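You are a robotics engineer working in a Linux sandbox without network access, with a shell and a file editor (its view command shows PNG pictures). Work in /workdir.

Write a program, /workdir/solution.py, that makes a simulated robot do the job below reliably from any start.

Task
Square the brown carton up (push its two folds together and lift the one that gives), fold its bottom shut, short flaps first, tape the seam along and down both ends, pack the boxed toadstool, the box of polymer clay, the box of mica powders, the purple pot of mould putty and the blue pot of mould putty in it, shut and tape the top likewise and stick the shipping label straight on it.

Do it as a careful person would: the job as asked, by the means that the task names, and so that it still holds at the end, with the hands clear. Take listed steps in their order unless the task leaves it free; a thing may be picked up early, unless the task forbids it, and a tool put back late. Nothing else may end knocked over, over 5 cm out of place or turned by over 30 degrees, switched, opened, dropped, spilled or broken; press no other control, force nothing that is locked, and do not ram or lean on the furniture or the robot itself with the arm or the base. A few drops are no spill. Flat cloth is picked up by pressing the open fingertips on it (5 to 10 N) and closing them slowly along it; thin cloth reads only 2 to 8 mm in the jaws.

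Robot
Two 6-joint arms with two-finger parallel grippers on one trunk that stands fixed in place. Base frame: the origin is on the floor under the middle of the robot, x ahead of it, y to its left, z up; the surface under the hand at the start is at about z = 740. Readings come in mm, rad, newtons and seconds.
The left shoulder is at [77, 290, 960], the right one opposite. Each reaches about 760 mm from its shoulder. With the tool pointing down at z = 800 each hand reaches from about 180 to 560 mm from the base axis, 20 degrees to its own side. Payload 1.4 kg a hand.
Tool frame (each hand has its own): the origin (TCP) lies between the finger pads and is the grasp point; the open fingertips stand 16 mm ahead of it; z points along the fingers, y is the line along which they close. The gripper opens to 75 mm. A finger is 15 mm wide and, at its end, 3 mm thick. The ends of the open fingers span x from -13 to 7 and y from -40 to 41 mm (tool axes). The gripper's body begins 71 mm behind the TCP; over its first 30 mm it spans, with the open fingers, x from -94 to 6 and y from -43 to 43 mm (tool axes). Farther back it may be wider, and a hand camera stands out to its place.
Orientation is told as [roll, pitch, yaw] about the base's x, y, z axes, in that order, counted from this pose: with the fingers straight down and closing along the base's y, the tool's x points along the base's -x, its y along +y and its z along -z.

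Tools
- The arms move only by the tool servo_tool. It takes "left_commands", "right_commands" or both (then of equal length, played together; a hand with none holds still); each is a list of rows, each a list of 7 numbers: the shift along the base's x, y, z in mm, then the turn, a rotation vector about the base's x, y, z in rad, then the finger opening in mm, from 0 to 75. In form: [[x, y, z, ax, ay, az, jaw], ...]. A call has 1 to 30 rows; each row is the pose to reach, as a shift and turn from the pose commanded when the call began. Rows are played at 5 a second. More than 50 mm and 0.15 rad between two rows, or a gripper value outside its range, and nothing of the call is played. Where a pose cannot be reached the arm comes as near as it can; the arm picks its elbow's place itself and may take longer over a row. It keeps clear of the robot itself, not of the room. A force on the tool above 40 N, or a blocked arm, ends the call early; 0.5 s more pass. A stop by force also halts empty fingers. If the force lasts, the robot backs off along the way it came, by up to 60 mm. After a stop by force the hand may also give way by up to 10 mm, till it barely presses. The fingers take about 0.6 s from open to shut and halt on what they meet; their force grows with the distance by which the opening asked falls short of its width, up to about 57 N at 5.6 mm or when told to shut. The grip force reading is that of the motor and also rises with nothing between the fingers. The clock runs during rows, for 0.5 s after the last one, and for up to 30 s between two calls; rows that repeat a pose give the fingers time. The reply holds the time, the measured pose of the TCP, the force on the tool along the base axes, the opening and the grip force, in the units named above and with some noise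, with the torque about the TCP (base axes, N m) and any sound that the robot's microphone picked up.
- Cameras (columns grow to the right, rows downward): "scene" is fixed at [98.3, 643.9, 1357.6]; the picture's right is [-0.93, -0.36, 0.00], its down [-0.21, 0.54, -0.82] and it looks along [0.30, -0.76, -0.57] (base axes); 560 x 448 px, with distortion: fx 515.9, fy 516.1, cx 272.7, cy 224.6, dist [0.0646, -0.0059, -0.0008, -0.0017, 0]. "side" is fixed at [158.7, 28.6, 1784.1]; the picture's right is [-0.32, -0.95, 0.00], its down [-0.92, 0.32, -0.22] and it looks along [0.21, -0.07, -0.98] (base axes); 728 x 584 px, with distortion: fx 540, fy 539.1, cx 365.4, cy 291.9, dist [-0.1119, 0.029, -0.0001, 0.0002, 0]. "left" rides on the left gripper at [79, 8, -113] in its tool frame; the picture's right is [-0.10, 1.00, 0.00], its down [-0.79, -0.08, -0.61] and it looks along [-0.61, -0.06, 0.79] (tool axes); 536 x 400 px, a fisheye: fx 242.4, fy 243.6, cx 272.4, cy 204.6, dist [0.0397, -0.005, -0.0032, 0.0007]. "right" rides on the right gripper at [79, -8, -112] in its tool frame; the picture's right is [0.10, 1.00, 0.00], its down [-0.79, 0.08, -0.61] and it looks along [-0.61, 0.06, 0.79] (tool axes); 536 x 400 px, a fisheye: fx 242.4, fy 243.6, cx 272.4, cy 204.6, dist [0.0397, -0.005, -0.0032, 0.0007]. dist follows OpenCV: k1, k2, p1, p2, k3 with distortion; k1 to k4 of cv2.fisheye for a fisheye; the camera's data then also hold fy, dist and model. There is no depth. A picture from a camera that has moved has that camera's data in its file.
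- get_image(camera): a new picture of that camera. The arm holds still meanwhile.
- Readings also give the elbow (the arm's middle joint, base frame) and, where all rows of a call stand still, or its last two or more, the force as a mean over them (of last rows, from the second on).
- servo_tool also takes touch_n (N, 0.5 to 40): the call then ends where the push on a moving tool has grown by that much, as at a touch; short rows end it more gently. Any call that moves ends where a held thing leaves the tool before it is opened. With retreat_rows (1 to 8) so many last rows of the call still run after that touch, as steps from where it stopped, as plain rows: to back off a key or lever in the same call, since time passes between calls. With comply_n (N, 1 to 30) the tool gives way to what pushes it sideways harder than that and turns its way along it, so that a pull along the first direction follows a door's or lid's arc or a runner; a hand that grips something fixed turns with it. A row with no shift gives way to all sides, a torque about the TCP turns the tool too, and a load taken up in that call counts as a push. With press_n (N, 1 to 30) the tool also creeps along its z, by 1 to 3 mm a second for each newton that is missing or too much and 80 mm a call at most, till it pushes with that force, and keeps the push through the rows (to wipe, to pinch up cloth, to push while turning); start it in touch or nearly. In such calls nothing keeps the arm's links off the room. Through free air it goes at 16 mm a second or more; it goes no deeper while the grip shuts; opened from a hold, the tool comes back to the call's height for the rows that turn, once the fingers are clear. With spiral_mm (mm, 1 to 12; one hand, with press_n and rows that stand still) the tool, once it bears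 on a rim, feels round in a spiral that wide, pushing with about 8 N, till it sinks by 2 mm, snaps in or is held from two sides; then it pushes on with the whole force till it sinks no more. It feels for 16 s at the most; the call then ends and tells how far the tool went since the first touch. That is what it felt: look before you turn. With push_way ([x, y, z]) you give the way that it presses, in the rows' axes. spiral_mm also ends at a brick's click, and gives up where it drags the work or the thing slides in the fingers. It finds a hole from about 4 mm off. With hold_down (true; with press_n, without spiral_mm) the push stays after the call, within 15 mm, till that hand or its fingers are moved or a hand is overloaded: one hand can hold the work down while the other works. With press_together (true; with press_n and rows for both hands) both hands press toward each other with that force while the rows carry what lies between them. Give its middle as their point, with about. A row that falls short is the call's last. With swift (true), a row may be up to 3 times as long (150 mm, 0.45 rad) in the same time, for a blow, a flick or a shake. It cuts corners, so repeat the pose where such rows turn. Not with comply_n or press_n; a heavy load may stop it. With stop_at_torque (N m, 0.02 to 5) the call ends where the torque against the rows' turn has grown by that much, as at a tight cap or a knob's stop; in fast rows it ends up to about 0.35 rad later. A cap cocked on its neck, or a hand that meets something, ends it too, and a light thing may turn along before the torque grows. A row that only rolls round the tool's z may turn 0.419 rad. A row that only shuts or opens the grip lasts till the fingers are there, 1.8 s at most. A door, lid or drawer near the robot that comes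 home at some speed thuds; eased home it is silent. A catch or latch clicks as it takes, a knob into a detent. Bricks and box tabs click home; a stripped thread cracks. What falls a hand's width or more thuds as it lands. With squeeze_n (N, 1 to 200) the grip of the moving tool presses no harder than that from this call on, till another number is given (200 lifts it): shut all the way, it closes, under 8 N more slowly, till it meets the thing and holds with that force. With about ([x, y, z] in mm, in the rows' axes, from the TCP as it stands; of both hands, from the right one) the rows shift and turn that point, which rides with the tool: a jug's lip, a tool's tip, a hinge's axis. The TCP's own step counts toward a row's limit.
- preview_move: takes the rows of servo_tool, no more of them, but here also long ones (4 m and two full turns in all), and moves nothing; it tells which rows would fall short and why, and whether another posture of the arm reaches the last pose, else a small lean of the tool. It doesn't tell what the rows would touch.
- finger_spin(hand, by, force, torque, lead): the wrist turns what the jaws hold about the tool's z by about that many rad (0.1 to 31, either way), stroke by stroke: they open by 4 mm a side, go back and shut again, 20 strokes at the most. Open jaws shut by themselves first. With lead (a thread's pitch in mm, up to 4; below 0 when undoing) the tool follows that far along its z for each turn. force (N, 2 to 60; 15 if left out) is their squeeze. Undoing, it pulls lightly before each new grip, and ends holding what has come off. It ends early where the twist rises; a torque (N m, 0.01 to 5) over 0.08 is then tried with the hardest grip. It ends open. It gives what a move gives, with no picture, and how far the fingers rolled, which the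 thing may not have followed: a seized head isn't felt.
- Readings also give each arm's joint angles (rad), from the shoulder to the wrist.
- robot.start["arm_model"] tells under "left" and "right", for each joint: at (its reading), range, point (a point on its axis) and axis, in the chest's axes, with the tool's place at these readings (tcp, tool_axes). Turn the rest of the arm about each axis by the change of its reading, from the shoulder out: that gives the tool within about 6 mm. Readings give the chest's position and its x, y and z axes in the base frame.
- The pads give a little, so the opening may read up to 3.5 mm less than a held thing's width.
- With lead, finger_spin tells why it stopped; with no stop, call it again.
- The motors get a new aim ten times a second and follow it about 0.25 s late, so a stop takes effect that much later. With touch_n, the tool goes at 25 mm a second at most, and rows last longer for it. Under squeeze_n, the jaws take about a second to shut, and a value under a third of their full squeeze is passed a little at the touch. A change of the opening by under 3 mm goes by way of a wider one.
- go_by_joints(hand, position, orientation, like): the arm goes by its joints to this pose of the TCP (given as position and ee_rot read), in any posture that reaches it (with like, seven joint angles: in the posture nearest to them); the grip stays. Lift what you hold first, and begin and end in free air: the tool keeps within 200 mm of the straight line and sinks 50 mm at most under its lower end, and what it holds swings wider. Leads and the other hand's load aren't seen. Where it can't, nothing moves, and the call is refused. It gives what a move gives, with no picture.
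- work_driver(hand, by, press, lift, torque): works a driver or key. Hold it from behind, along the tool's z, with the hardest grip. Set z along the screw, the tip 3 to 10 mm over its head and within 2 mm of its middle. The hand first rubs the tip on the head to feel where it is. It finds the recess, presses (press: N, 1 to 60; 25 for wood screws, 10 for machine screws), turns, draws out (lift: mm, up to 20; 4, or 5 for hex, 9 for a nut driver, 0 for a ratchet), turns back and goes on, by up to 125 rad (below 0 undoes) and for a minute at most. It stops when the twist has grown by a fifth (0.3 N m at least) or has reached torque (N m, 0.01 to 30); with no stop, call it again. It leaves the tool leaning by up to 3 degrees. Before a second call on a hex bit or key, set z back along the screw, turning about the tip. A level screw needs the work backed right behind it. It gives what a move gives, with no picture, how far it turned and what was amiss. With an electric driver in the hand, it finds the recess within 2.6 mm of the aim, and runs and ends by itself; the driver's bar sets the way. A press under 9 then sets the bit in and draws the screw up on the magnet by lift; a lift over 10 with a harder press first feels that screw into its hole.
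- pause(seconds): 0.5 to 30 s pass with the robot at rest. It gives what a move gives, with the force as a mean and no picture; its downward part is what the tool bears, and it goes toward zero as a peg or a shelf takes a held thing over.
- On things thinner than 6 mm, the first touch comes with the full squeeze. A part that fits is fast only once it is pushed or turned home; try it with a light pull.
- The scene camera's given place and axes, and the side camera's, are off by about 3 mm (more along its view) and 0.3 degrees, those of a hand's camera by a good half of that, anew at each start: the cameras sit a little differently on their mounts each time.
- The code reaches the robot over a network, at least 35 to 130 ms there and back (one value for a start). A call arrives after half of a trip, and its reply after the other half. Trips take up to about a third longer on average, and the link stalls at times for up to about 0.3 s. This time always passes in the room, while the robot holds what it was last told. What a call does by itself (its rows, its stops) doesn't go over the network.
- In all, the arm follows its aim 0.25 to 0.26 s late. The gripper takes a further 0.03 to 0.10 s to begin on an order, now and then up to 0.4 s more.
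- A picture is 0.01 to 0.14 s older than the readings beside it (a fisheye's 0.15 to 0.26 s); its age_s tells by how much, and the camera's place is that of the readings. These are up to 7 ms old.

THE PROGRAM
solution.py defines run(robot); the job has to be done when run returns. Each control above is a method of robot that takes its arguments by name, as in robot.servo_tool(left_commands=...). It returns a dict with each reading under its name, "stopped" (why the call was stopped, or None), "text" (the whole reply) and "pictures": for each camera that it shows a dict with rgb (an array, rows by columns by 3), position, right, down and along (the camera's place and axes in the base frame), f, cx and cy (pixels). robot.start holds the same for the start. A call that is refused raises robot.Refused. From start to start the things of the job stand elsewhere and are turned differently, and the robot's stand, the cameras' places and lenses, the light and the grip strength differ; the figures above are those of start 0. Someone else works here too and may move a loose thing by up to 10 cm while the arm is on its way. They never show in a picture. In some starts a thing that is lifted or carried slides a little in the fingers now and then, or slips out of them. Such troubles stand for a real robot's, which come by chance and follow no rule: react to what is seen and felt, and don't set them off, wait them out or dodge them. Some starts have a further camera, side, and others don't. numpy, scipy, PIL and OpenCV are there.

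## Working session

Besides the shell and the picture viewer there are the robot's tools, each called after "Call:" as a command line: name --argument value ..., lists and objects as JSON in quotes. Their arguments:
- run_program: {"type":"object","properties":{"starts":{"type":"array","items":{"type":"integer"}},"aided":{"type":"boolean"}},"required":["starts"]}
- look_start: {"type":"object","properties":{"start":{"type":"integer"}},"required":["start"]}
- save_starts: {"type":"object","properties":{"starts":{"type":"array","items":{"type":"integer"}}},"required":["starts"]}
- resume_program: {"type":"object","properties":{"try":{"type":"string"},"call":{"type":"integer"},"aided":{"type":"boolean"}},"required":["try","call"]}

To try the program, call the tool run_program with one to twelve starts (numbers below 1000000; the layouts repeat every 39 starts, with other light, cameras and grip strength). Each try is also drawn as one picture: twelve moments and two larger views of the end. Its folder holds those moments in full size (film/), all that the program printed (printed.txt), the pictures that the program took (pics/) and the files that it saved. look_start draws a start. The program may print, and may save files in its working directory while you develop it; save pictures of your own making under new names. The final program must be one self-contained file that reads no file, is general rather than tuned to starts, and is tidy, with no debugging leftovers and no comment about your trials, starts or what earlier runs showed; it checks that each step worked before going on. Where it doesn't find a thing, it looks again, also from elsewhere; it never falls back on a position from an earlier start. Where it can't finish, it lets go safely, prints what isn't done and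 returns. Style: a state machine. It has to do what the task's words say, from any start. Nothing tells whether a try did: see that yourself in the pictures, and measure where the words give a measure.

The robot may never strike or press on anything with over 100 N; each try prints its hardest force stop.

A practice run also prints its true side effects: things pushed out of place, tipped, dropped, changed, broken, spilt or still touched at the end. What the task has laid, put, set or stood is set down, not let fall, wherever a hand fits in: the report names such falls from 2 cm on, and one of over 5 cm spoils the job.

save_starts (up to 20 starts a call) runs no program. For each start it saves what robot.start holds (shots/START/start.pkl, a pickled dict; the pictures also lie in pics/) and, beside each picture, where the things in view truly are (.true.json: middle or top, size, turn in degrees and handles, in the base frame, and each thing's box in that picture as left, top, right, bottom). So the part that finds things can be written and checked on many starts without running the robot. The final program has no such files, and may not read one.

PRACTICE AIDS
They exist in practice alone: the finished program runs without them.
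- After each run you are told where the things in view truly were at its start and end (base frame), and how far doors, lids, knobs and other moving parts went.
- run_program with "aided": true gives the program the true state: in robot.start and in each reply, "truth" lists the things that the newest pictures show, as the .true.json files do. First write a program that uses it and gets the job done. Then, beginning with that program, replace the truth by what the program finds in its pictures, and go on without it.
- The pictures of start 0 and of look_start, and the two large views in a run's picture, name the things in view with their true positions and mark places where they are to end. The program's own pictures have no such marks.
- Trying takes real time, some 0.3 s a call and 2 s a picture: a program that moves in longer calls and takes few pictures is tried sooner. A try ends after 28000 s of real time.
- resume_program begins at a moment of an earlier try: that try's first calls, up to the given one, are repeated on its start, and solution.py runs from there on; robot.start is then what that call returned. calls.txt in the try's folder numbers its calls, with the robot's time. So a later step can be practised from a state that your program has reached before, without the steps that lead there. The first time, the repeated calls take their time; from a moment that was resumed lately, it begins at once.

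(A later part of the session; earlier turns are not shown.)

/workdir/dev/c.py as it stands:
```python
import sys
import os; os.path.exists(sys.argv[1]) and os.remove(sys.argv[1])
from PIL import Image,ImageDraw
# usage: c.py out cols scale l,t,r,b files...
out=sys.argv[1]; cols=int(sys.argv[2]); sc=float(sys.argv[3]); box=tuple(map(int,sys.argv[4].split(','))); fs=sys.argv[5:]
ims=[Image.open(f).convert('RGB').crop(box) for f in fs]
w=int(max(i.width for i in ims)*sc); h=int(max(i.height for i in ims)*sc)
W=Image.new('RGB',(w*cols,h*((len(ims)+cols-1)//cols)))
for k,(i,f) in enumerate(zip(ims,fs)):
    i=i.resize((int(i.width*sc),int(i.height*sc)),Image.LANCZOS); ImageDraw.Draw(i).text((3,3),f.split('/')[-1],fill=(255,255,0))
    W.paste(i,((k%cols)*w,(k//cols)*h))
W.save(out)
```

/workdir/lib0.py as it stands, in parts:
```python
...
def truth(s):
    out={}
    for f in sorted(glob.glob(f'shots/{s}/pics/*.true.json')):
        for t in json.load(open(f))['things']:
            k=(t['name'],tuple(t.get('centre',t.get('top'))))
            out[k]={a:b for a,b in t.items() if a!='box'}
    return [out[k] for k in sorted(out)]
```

Call:
resume_program --try "031_start1" --call 191 --aided true

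```text
start 1: the program ran to its end; ended at 354 s after 49 calls; force stops 0; side effects: pk gun is still touched; picture: runs/033_start1/film.png
truly, at the start (base frame, mm): brown carton middle [505.0, 35.0, 742.0], turned -90.0 degrees; boxed toadstool middle [611.0, 346.0, 761.0], turned 155.0 degrees; brown carton inside top [460.0, 35.0, 818.0], turned -90.0 degrees; box of polymer clay middle [553.0, 222.0, 757.0], turned -32.0 degrees; box of mica powders middle [638.0, 186.0, 756.0], turned -100.0 degrees; pot of mould putty middle [460.0, 227.0, 761.0], turned 107.0 degrees; pot of mould putty middle [417.0, 336.0, 761.0], turned 16.0 degrees; shipping label middle [675.0, -285.0, 815.0], turned -90.0 degrees; brown carton left bottom flap middle [420.0, 65.0, 748.0], turned to 0.0 degrees (shut 90.0, open 0.0); red tape gun middle [469.0, -378.0, 769.0], turned 6.0 degrees; brown carton front bottom flap middle [416.0, 35.0, 742.0], turned to 0.0 degrees (shut 90.0, open 0.0); brown carton left wall middle [505.0, 65.0, 748.0], turned to 2.0 degrees (shut 90.0, open 0.0); brown carton left top flap middle [590.0, 65.0, 748.0], turned to 0.0 degrees (shut 90.0, open 0.0); brown carton right bottom flap middle [420.0, -145.0, 744.0], turned to -0.0 degrees (shut 90.0, open 0.0); brown carton front top flap middle [594.0, 35.0, 742.0], turned to 0.0 degrees (shut 90.0, open 0.0); brown carton back bottom flap middle [416.0, -115.0, 751.0], turned to 0.0 degrees (shut 90.0, open 0.0)
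truly, at the end (base frame, mm): brown carton middle [356.0, -18.0, 866.0], turned -51.0 degrees; boxed toadstool middle [611.0, 346.0, 761.0], turned 155.0 degrees; brown carton inside top [416.0, 30.0, 911.0], turned -51.0 degrees; box of polymer clay middle [553.0, 222.0, 757.0], turned -32.0 degrees; box of mica powders middle [644.0, 212.0, 756.0], turned -105.0 degrees; pot of mould putty middle [460.0, 227.0, 761.0], turned 107.0 degrees; pot of mould putty middle [417.0, 336.0, 761.0], turned 16.0 degrees; shipping label middle [675.0, -285.0, 815.0], turned -90.0 degrees; red tape gun middle [611.0, -192.0, 1131.0], turned -24.0 degrees; brown carton left wall middle [350.0, 112.0, 866.0], turned to 88.6 degrees (shut 90.0, open 0.0); brown carton right bottom flap middle [461.0, -25.0, 913.0], turned to 89.9 degrees (shut 90.0, open 0.0); brown carton left bottom flap middle [373.0, 82.0, 913.0], turned to 89.9 degrees (shut 90.0, open 0.0); brown carton back wall middle [478.0, 75.0, 866.0], turned to 91.4 degrees (shut 90.0, open 0.0); brown carton left top flap middle [350.0, 111.0, 781.0], turned to 1.0 degrees (shut 90.0, open 0.0); brown carton right wall middle [484.0, -55.0, 866.0], turned to 88.6 degrees (shut 90.0, open 0.0); brown carton back bottom flap middle [448.0, 51.0, 917.0], turned to 90.2 degrees (shut 90.0, open 0.0)
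truly, parts that move: brown carton left bottom flap turns from 90 (shut) to 0 (open) degrees: 0 at the start, 0 to 90 on the way, 89.9 at the end; brown carton front bottom flap turns from 90 (shut) to 0 (open) degrees: 0 at the start, 0 to 90.3 on the way, 90.2 at the end; brown carton left wall turns from 90 (shut) to 0 (open) degrees: 2 at the start, 2 to 88.6 on the way, 88.6 at the end; brown carton left top flap turns from 90 (shut) to 0 (open) degrees: 0 at the start, 0 to 1.1 on the way, 1 at the end; brown carton right bottom flap turns from 90 (shut) to 0 (open) degrees: -0 at the start, -0 to 90 on the way, 89.9 at the end; brown carton front top flap turns from 90 (shut) to 0 (open) degrees: 0 at the start, 0 to 0.9 on the way, 0.9 at the end; brown carton back bottom flap turns from 90 (shut) to 0 (open) degrees: 0 at the start, 0 to 90.3 on the way, 90.2 at the end; brown carton back wall turns from 90 (shut) to 0 (open) degrees: 91.4 at the start, 91.4 to 91.4 on the way, 91.4 at the end
[4,-5,10|88 F1] [3,-0,9|41 F1] [60,-0,11|40 F1] [42,1,10|40 F1] [60,-1,11|41 F2] [41,-0,10|40 F2] [59,-2,10|40 F3] [41,-0,10|40 F3] [58,-2,10|40 F4] [41,0,9|40 F4]snaprip [56,-2,11|40 F5]rip [45,1,10|40 F5] [55,-2,11|39 F6]rip [43,0,9|40 F6]rip [55,-3,10|39 F7]rip [45,0,9|40 F7]rip 
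a bbf=90 fbf=90 lbf=90 lw=89 rbf=90 ([356, -18, 866], -51.0, 90) l d[-2  0  2] F[1 0 2] w75 r d[-3  4 -4] F[0 6 4] w22
[42,0,10|40 F1] [40,-1,10|87 F1] [97,0,13|87 F1] [77,0,12|87 F1] [94,-0,13|87 F2] [77,1,13|87 F2] [94,-1,12|87 F3]rip [78,0,13|87 F3]rip [94,-0,14|86 F4]rip [79,-0,13|87 F4]rip [97,-2,13|87 F5]rip [79,-0,13|87 F5]rip [96,-3,13|87 F6] [79,0,14|87 F6]rip 
b bbf=90 fbf=90 lbf=90 lw=89 rbf=90 ([356, -18, 866], -51.0, 90) l d[-3 -1  1] F[0 0 1] w75 r d[-2  3  1] F[3 7 5] w22
[79,-1,14|88 F0] [79,0,21|88 F0] [77,1,28|87 F0] [76,2,34|87 F0] [75,1,41|87 F0] [76,2,50|87 F0] [-98,2,42|87 F0]snap [-99,-6,10|87 F6]rip [-98,-4,11|86 F6] [-92,-3,11|86 F6] [-83,-3,11|86 F6]rip [-77,3,61|87 F0] [-260,0,62|87 F0]snap 
c bbf=90 lbf=90 lw=89 rbf=90 ([356, -18, 866], -51.0, 90) l d[-3 -1  1] F[0 0 0] w75 r d[0 0 2] F[-11   0 -11] w22
CK free 240
```

```bash
cd /workdir && R=runs/033_start1; python3 dev/c.py pics/a.png 3 4 200,110,350,250 $R/s*_a_scene.png $R/s*_b_scene.png $R/s*_c_scene.png
```

```text
Traceback (most recent call last):
  File "/workdir/dev/c.py", line 6, in <module>
    ims=[Image.open(f).convert('RGB').crop(box) for f in fs]
         ~~~~~~~~~~^^^
FileNotFoundError: [Errno 2] No such file or directory: 'runs/033_start1/s*_a_scene.png'
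```

View /workdir/pics/a.png

```text
The path /workdir/pics/a.png does not exist. Please provide a valid path.
```

```bash
cd /workdir && R=runs/033_start1; python3 dev/c.py pics/a.png 3 3 250,250,450,430 $R/s*_a_side.png $R/s*_b_side.png $R/s*_c_side.png
```

```text
(no output)
```

View /workdir/pics/a.png

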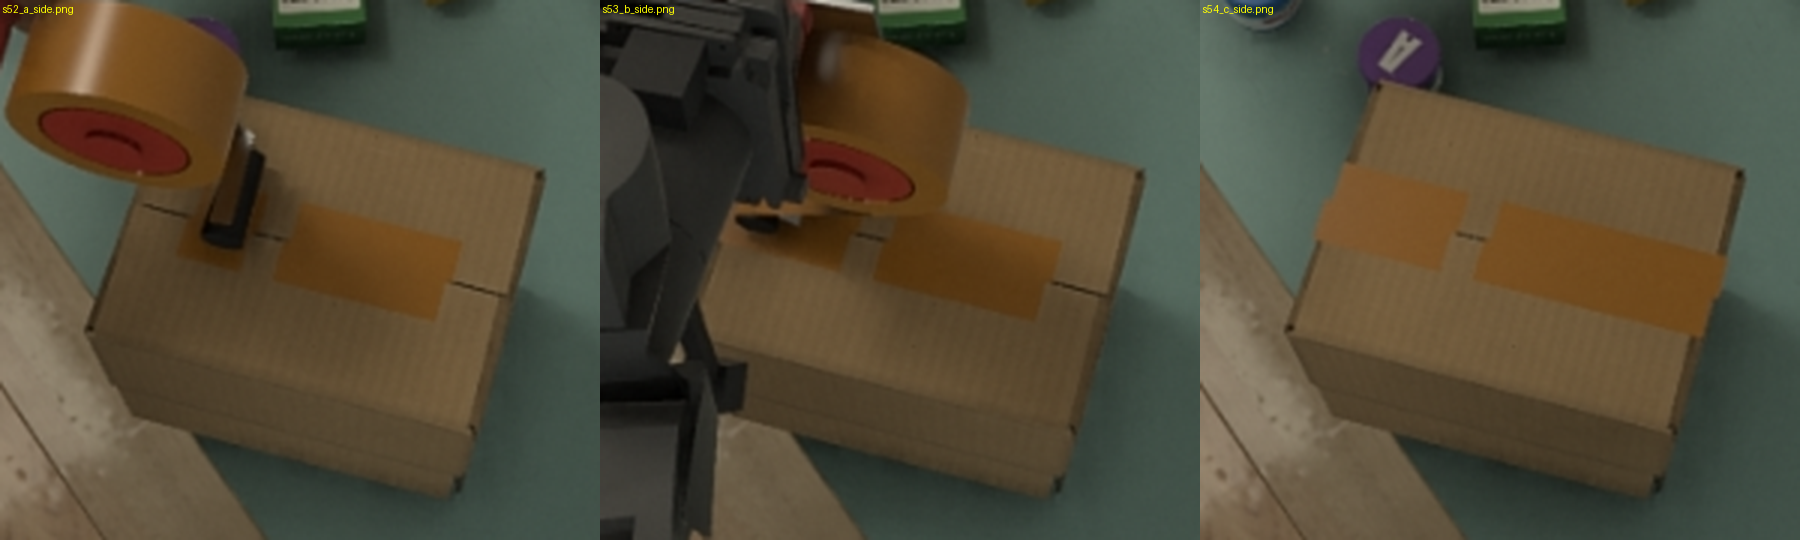

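```bash
cd /workdir && cat lib0.py; cat dev/a10.py | head -30; python3 dev/a10.py; python3 - <<'EOF'
from lib0 import truth
import pickle
for s in range(20):
    T={}
    for t in truth(s): T.setdefault(t['name'],t)
    st=pickle.load(open(f'shots/{s}/start.pkl','rb'))
    f=lambda n:('%d,%d,%d'%(*T[n]['centre'][:2],T[n]['yaw']) if n in T else '-')
    print(s,f('brown carton'),'gun',f('red tape gun'),'lab',f('shipping label'),'side' in st['pictures'],[int(v) for v in st['pictures']['scene']['position']],st['pictures']['scene']['rgb'].shape[:2])
EOF
```

```text
import json,glob,pickle,numpy as np
def truth(s):
    out={}
    for f in sorted(glob.glob(f'shots/{s}/pics/*.true.json')):
        for t in json.load(open(f))['things']:
            k=(t['name'],tuple(t.get('centre',t.get('top'))))
            out[k]={a:b for a,b in t.items() if a!='box'}
    return [out[k] for k in sorted(out)]
import sys,pickle; sys.path.insert(0,'/workdir'); sys.path.insert(0,'/workdir/dev')
from cam import *
ims=[]
xs=np.arange(800,100,-3.); ys=np.arange(400,-620,-3.)
P=np.stack(np.broadcast_arrays(xs[:,None],ys[None],750.),-1)
for s in range(20):
    st=pickle.load(open(f'/workdir/shots/{s}/start.pkl','rb')); v=View(st['pictures']['side'])
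    im=v.sample(P).astype(float); im=np.clip(im*110/im.mean(),0,255).astype(np.uint8)
    for x in range(200,800,100):
        for y in range(-600,400,100): cv2.circle(im,(int((400-y)/3),int((800-x)/3)),2 if y==0 and x==400 else 1,(255,255,0) if y else (255,0,255),-1)
    cv2.putText(im,str(s),(3,16),0,.6,(255,255,0),2); ims.append(im)
cv2.imwrite('/workdir/pics/a.png',np.vstack([np.hstack(ims[i:i+4]) for i in range(0,20,4)])[...,::-1])
0 304,-113,-85 gun - lab 606,-346,-109 True [98, 643, 1357] (448, 560)
1 505,35,-90 gun 469,-378,6 lab 675,-285,-90 True [926, 399, 1577] (448, 560)
2 453,-98,-82 gun - lab 788,-309,-59 True [1029, 461, 1521] (448, 560)
3 454,-55,-109 gun - lab 684,-383,-68 True [849, 615, 1412] (448, 560)
4 399,-61,-98 gun 374,-439,13 lab 615,-261,-69 True [292, 756, 1371] (448, 560)
5 444,-36,-78 gun - lab 664,-318,-96 True [825, -615, 1503] (448, 560)
6 353,-194,-80 gun - lab 707,-439,-128 True [-141, -1059, 1721] (448, 560)
7 355,-15,-90 gun - lab 525,-335,-90 True [871, -420, 1500] (448, 560)
8 401,-42,-70 gun - lab 705,-348,-92 True [122, -698, 1557] (448, 560)
9 383,-53,-87 gun - lab 663,-245,-99 True [22, -666, 1408] (448, 560)
10 - gun - lab 625,-385,-90 True [87, -771, 1455] (448, 560)
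11 437,-100,-87 gun 439,-498,5 lab 735,-402,-98 True [919, 690, 1439] (448, 560)
12 472,-22,-77 gun - lab 670,-359,-123 True [241, 669, 1754] (448, 560)
13 - gun 464,-333,0 lab 712,-186,-120 True [502, -780, 1475] (448, 560)
14 355,7,-100 gun - lab 692,-254,-108 True [867, 708, 1391] (448, 560)
15 475,-181,-71 gun - lab 703,-505,-114 True [294, 578, 1706] (448, 560)
16 436,-75,-93 gun - lab 667,-318,-124 True [756, 345, 1686] (448, 560)
17 384,-173,-87 gun - lab 611,-432,-84 True [-12, -785, 1453] (448, 560)
18 457,-107,-96 gun - lab 642,-391,-88 True [603, 822, 1446] (448, 560)
19 - gun - lab 675,-385,-90 True [69, -609, 1487] (448, 560)
```

View /workdir/pics/a.png

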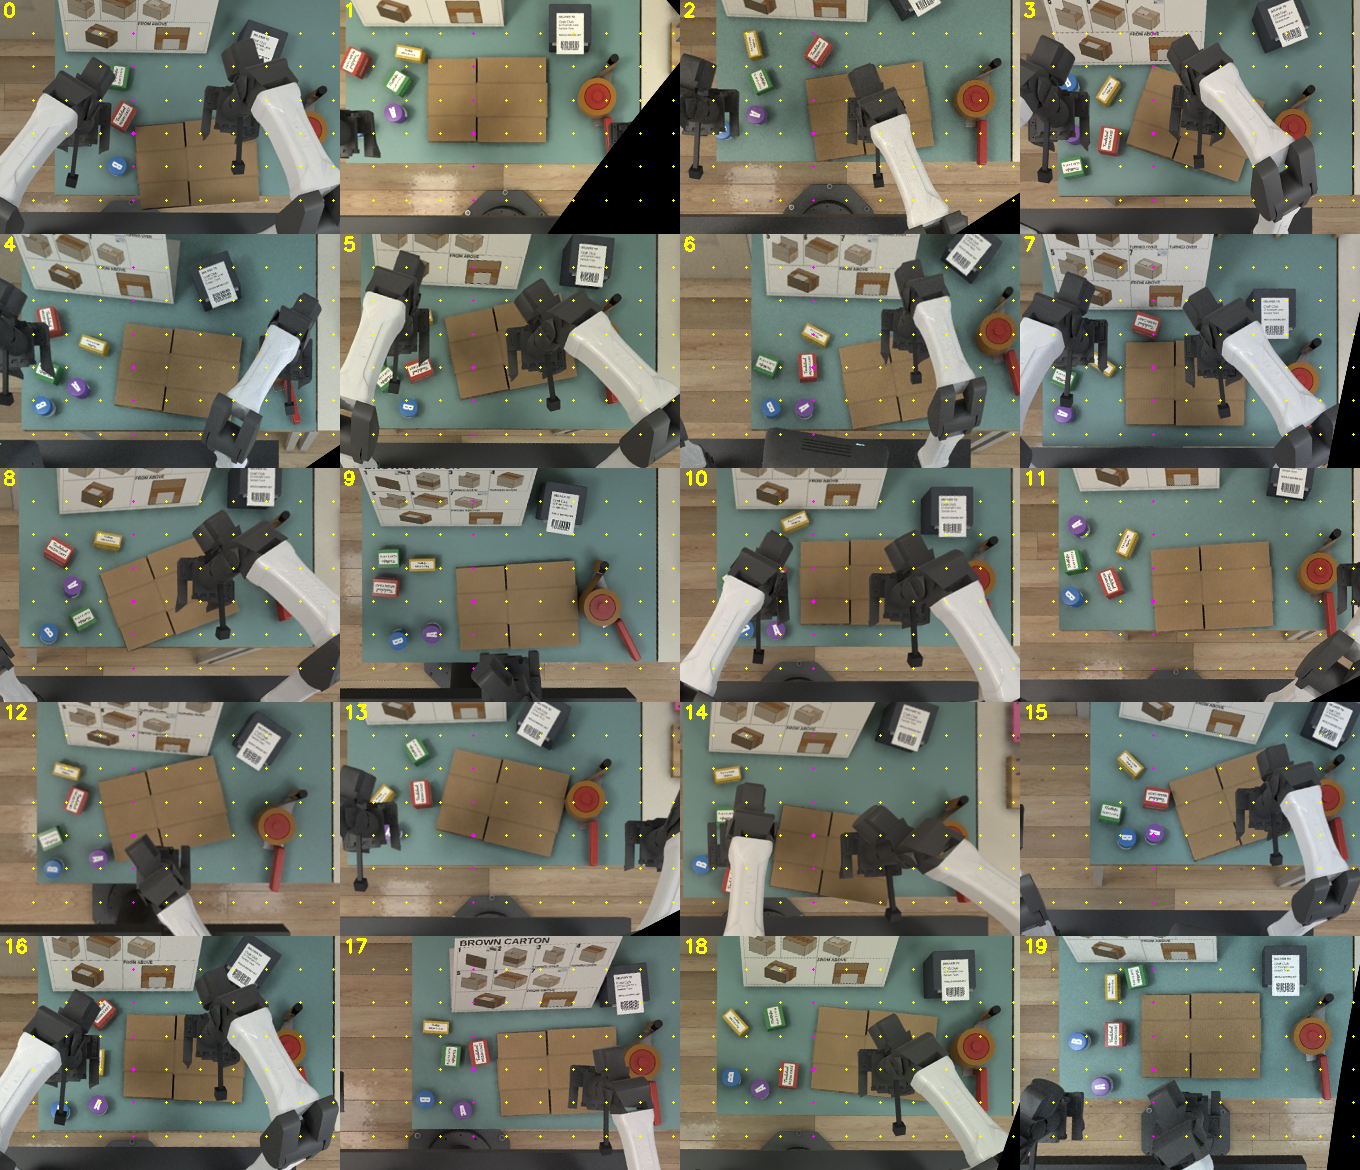

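```bash
cd /workdir && ls . dev src runs | head -150 && cat mk.sh && cat src/10_geometry.py
```

```text
.:
dev
lib0.py
mk.sh
pics
runs
shots
solution.py
src
start0

dev:
a10.py
a11.py
a2.py
a3.py
a4.py
a5.py
a6.py
a7.py
a8.py
a9.py
c.py
cam.py
dbg.py
dry.py
e1.py
e10.py
e11.py
e12.py
e13.py
e14.py
e15.py
e16.py
e17.py
e18.py
e19.py
e2.py
e20.py
e21.py
e22.py
e23.py
e24.py
e25.py
e3.py
e4.py
e5.py
e6.py
e7.py
e8.py
e9.py
kin.py
m.py
rig.py

runs:
002_start1
003_start1
003_start11
004_start1
005_start1
006_start1
007_start1
008_start1
009_start1
010_start1
011_start1
012_start1
013_start1
014_start1
015_start1
016_start1
017_start1
018_start1
019_start1
020_start1
021_start1
022_start1
023_start1
024_start1
025_start1
026_start1
027_start1
028_start1
029_start1
030_start1
031_start1
032_start1
033_start1

src:
10_geometry.py
20_arm.py
#!/bin/bash
# mk.sh exp.py [checkpoint.pkl]
cd /workdir; cat src/10*.py src/20*.py dev/cam.py dev/dbg.py "$1" > solution.py
if [ -n "$2" ]; then echo "STATE='$(base64 -w0 $2)'" >> solution.py; fi
python3 dev/dry.py 2>&1 | tail -${N:-3}
import math

import cv2
import numpy as np
from scipy.spatial.transform import Rotation

X, Y, Z = np.eye(3)
DOWN = np.diag([-1.0, 1.0, -1.0])
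NO_PUSH = np.zeros(3)


class Trouble(Exception):
    """A step did not work out."""


# ---------------------------------------------------------------- geometry

def vec(*values):
    return np.array(values, float)


def norm(v):
    return np.linalg.norm(v, axis=-1)


def unit(v):
    v = np.asarray(v, float)
    return v / norm(v)[..., None]


def sin(degrees):
    return np.sin(np.radians(degrees))


def cos(degrees):
    return np.cos(np.radians(degrees))


def rot(v):
    """Rotation matrix of a rotation vector."""
    return cv2.Rodrigues(np.asarray(v, float))[0]


def rotvec(R):
    return Rotation.from_matrix(R).as_rotvec()


def turn(axis, degrees):
    return rot(unit(axis) * math.radians(degrees))


def about(axis, angle):
    """Rotations by angles in rad about the axis numbered 0, 1 or 2."""
    i, j = (axis + 1) % 3, (axis + 2) % 3
    R = np.zeros(np.shape(angle) + (3, 3))
    R[..., axis, axis] = 1
    R[..., i, i] = R[..., j, j] = np.cos(angle)
    R[..., j, i] = np.sin(angle)
    R[..., i, j] = -R[..., j, i]
    return R


def tool_axes(z, y=None, x=None):
    """Tool orientation with the fingers along z, and y (or x) as near as can be to the one given."""
    z = unit(z)
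    y = np.cross(z, x) if y is None else y
    y = unit(y - z * np.dot(y, z))
    return np.column_stack([np.cross(y, z), y, z])


def closing_along(line, step=6):
    """All tool orientations whose fingers close along a line."""
    first = tool_axes(np.cross(line, vec(0.3, 0.5, 0.8)), y=line)
    return np.array([turn(line, a) @ first @ turn(Z, b) for a in range(0, 360, step) for b in (0, 180)])


ANY_WAY = Rotation.random(8000, random_state=1).as_matrix()


class Chain:
    """Kinematics of one arm: a turning base, three pitch joints, a wrist yaw and a roll. Takes arrays of poses."""
    JOINTS = [0, 1, 3, 4, 5, 6]
    SHOULDER, UPPER, FORE, LINK = 20.0, 264.0, vec(245, 0, 60), 74.0
    WRIST = vec(-44, 0, -166.3)
    AHEAD = np.array([[0.0, 0, 1], [0, 1, 0], [-1, 0, 0]])

    def __init__(self, start, side):
        model = start["arm_model"][side]
        self.sign = 1 if side == "left" else -1
        self.base = vec(*model["point"][0][:2], model["point"][1][2]) + start["chest position"]
        low, high = np.array(model["range"])[self.JOINTS].T
        self.low = low + vec(0.1, 0.1, 0.36, 0.07, 0.1, 0.12)
        self.high = high - vec(0.1, 0.1, 0.1, 0.07, 0.1, 0.12)

    def forward(self, q):
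        """The TCP, the tool's axes, and a point and the axis of each joint."""
        s = self.sign
        q = np.moveaxis(q, -1, 0)
        plane = about(2, -s * q[0])
        link = plane @ about(1, q[1] + q[2] + q[3] - math.pi / 2)
        hand = link @ about(2, s * (q[4] - math.pi / 2))
        R = hand @ about(0, -s * q[5]) @ self.AHEAD
        shoulder = self.base + self.SHOULDER * plane[..., 0]
        elbow = shoulder + self.UPPER * (plane @ about(1, q[1]))[..., 2]
        pitch = elbow + plane @ about(1, q[1] + q[2] - math.pi / 2) @ self.FORE
        wrist = pitch + self.LINK * link[..., 0]
        points = np.broadcast_arrays(self.base, shoulder, elbow, pitch, wrist, wrist)
        axes = np.broadcast_arrays(-s * Z, *[plane[..., 1]] * 3, s * link[..., 2], -s * hand[..., 0])
        return wrist - R @ self.WRIST, R, np.stack(points, -2), np.stack(axes, -2)

    def inverse(self, p, R):
        """Joint angles for a pose of the TCP, whatever their limits; the elbow's goes below zero out of reach."""
        s = self.sign
        x, y, z = np.moveaxis(p + R @ self.WRIST - self.base, -1, 0)
        heading = np.arctan2(y, x)
        M = about(2, -heading) @ R @ self.AHEAD.T
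        pitch = np.arctan2(-M[..., 2, 0], M[..., 0, 0])
        out = np.hypot(x, y) - self.SHOULDER - self.LINK * np.cos(pitch)
        up = z + self.LINK * np.sin(pitch)
        fore, crank = norm(self.FORE), math.atan2(self.FORE[2], self.FORE[0])
        c = (out * out + up * up - self.UPPER ** 2 - fore ** 2) / (2 * self.UPPER * fore)
        bend = np.arccos(np.clip(c, -1, 1)) - 2 * np.maximum(c - 1, 0)
        lift = np.arctan2(out, up) - np.arctan2(fore * np.sin(bend), self.UPPER + fore * np.cos(bend))
        return np.stack([-s * heading, lift, bend + crank, pitch - lift - bend - crank + math.pi / 2,
                         math.pi / 2 + s * np.arcsin(np.clip(M[..., 1, 0], -1, 1)),
                         -s * np.arctan2(-M[..., 1, 2], M[..., 1, 1])], -1)

    def slack(self, q):
        """The least distance (rad) of any joint from its limits."""
        return np.minimum(q - self.low, self.high - q).min(-1)


class Block:
    """An oriented box."""

    def __init__(self, name, centre, size, axes=None):
        self.name, self.centre, self.half = name, np.array(centre, float), np.array(size, float) / 2
        self.axes = np.eye(3) if axes is None else axes

    def distance(self, points):
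        """How far points lie outside it; below zero inside."""
        d = np.abs((points - self.centre) @ self.axes) - self.half
        inside = np.minimum(np.maximum(np.maximum(d[..., 0], d[..., 1]), d[..., 2]), 0)
        np.maximum(d, 0, out=d)
        return np.sqrt(np.einsum("...i,...i", d, d)) + inside

    def corners(self):
        signs = np.array([(i, j, k) for i in (-1, 1) for j in (-1, 1) for k in (-1, 1)])
        return self.centre + (signs * self.half) @ self.axes.T


def gaps(centres, radii, blocks):
    """For each ball the gap to the nearest block."""
    flat = centres.reshape(-1, 3)
    least = np.full(len(flat), 500.0)
    for block in blocks:
        np.minimum(least, block.distance(flat), out=least)
    return least.reshape(centres.shape[:-1]) - radii


def gaps_between(centres, radii, others, other_radii):
    """For each ball the gap to the nearest of some other balls."""
    square = ((centres ** 2).sum(-1)[..., None] + (others ** 2).sum(-1)[..., None, :]
              - 2 * centres @ np.swapaxes(others, -1, -2))
    return (np.sqrt(np.maximum(square, 0)) - other_radii).min(-1) - radii
```

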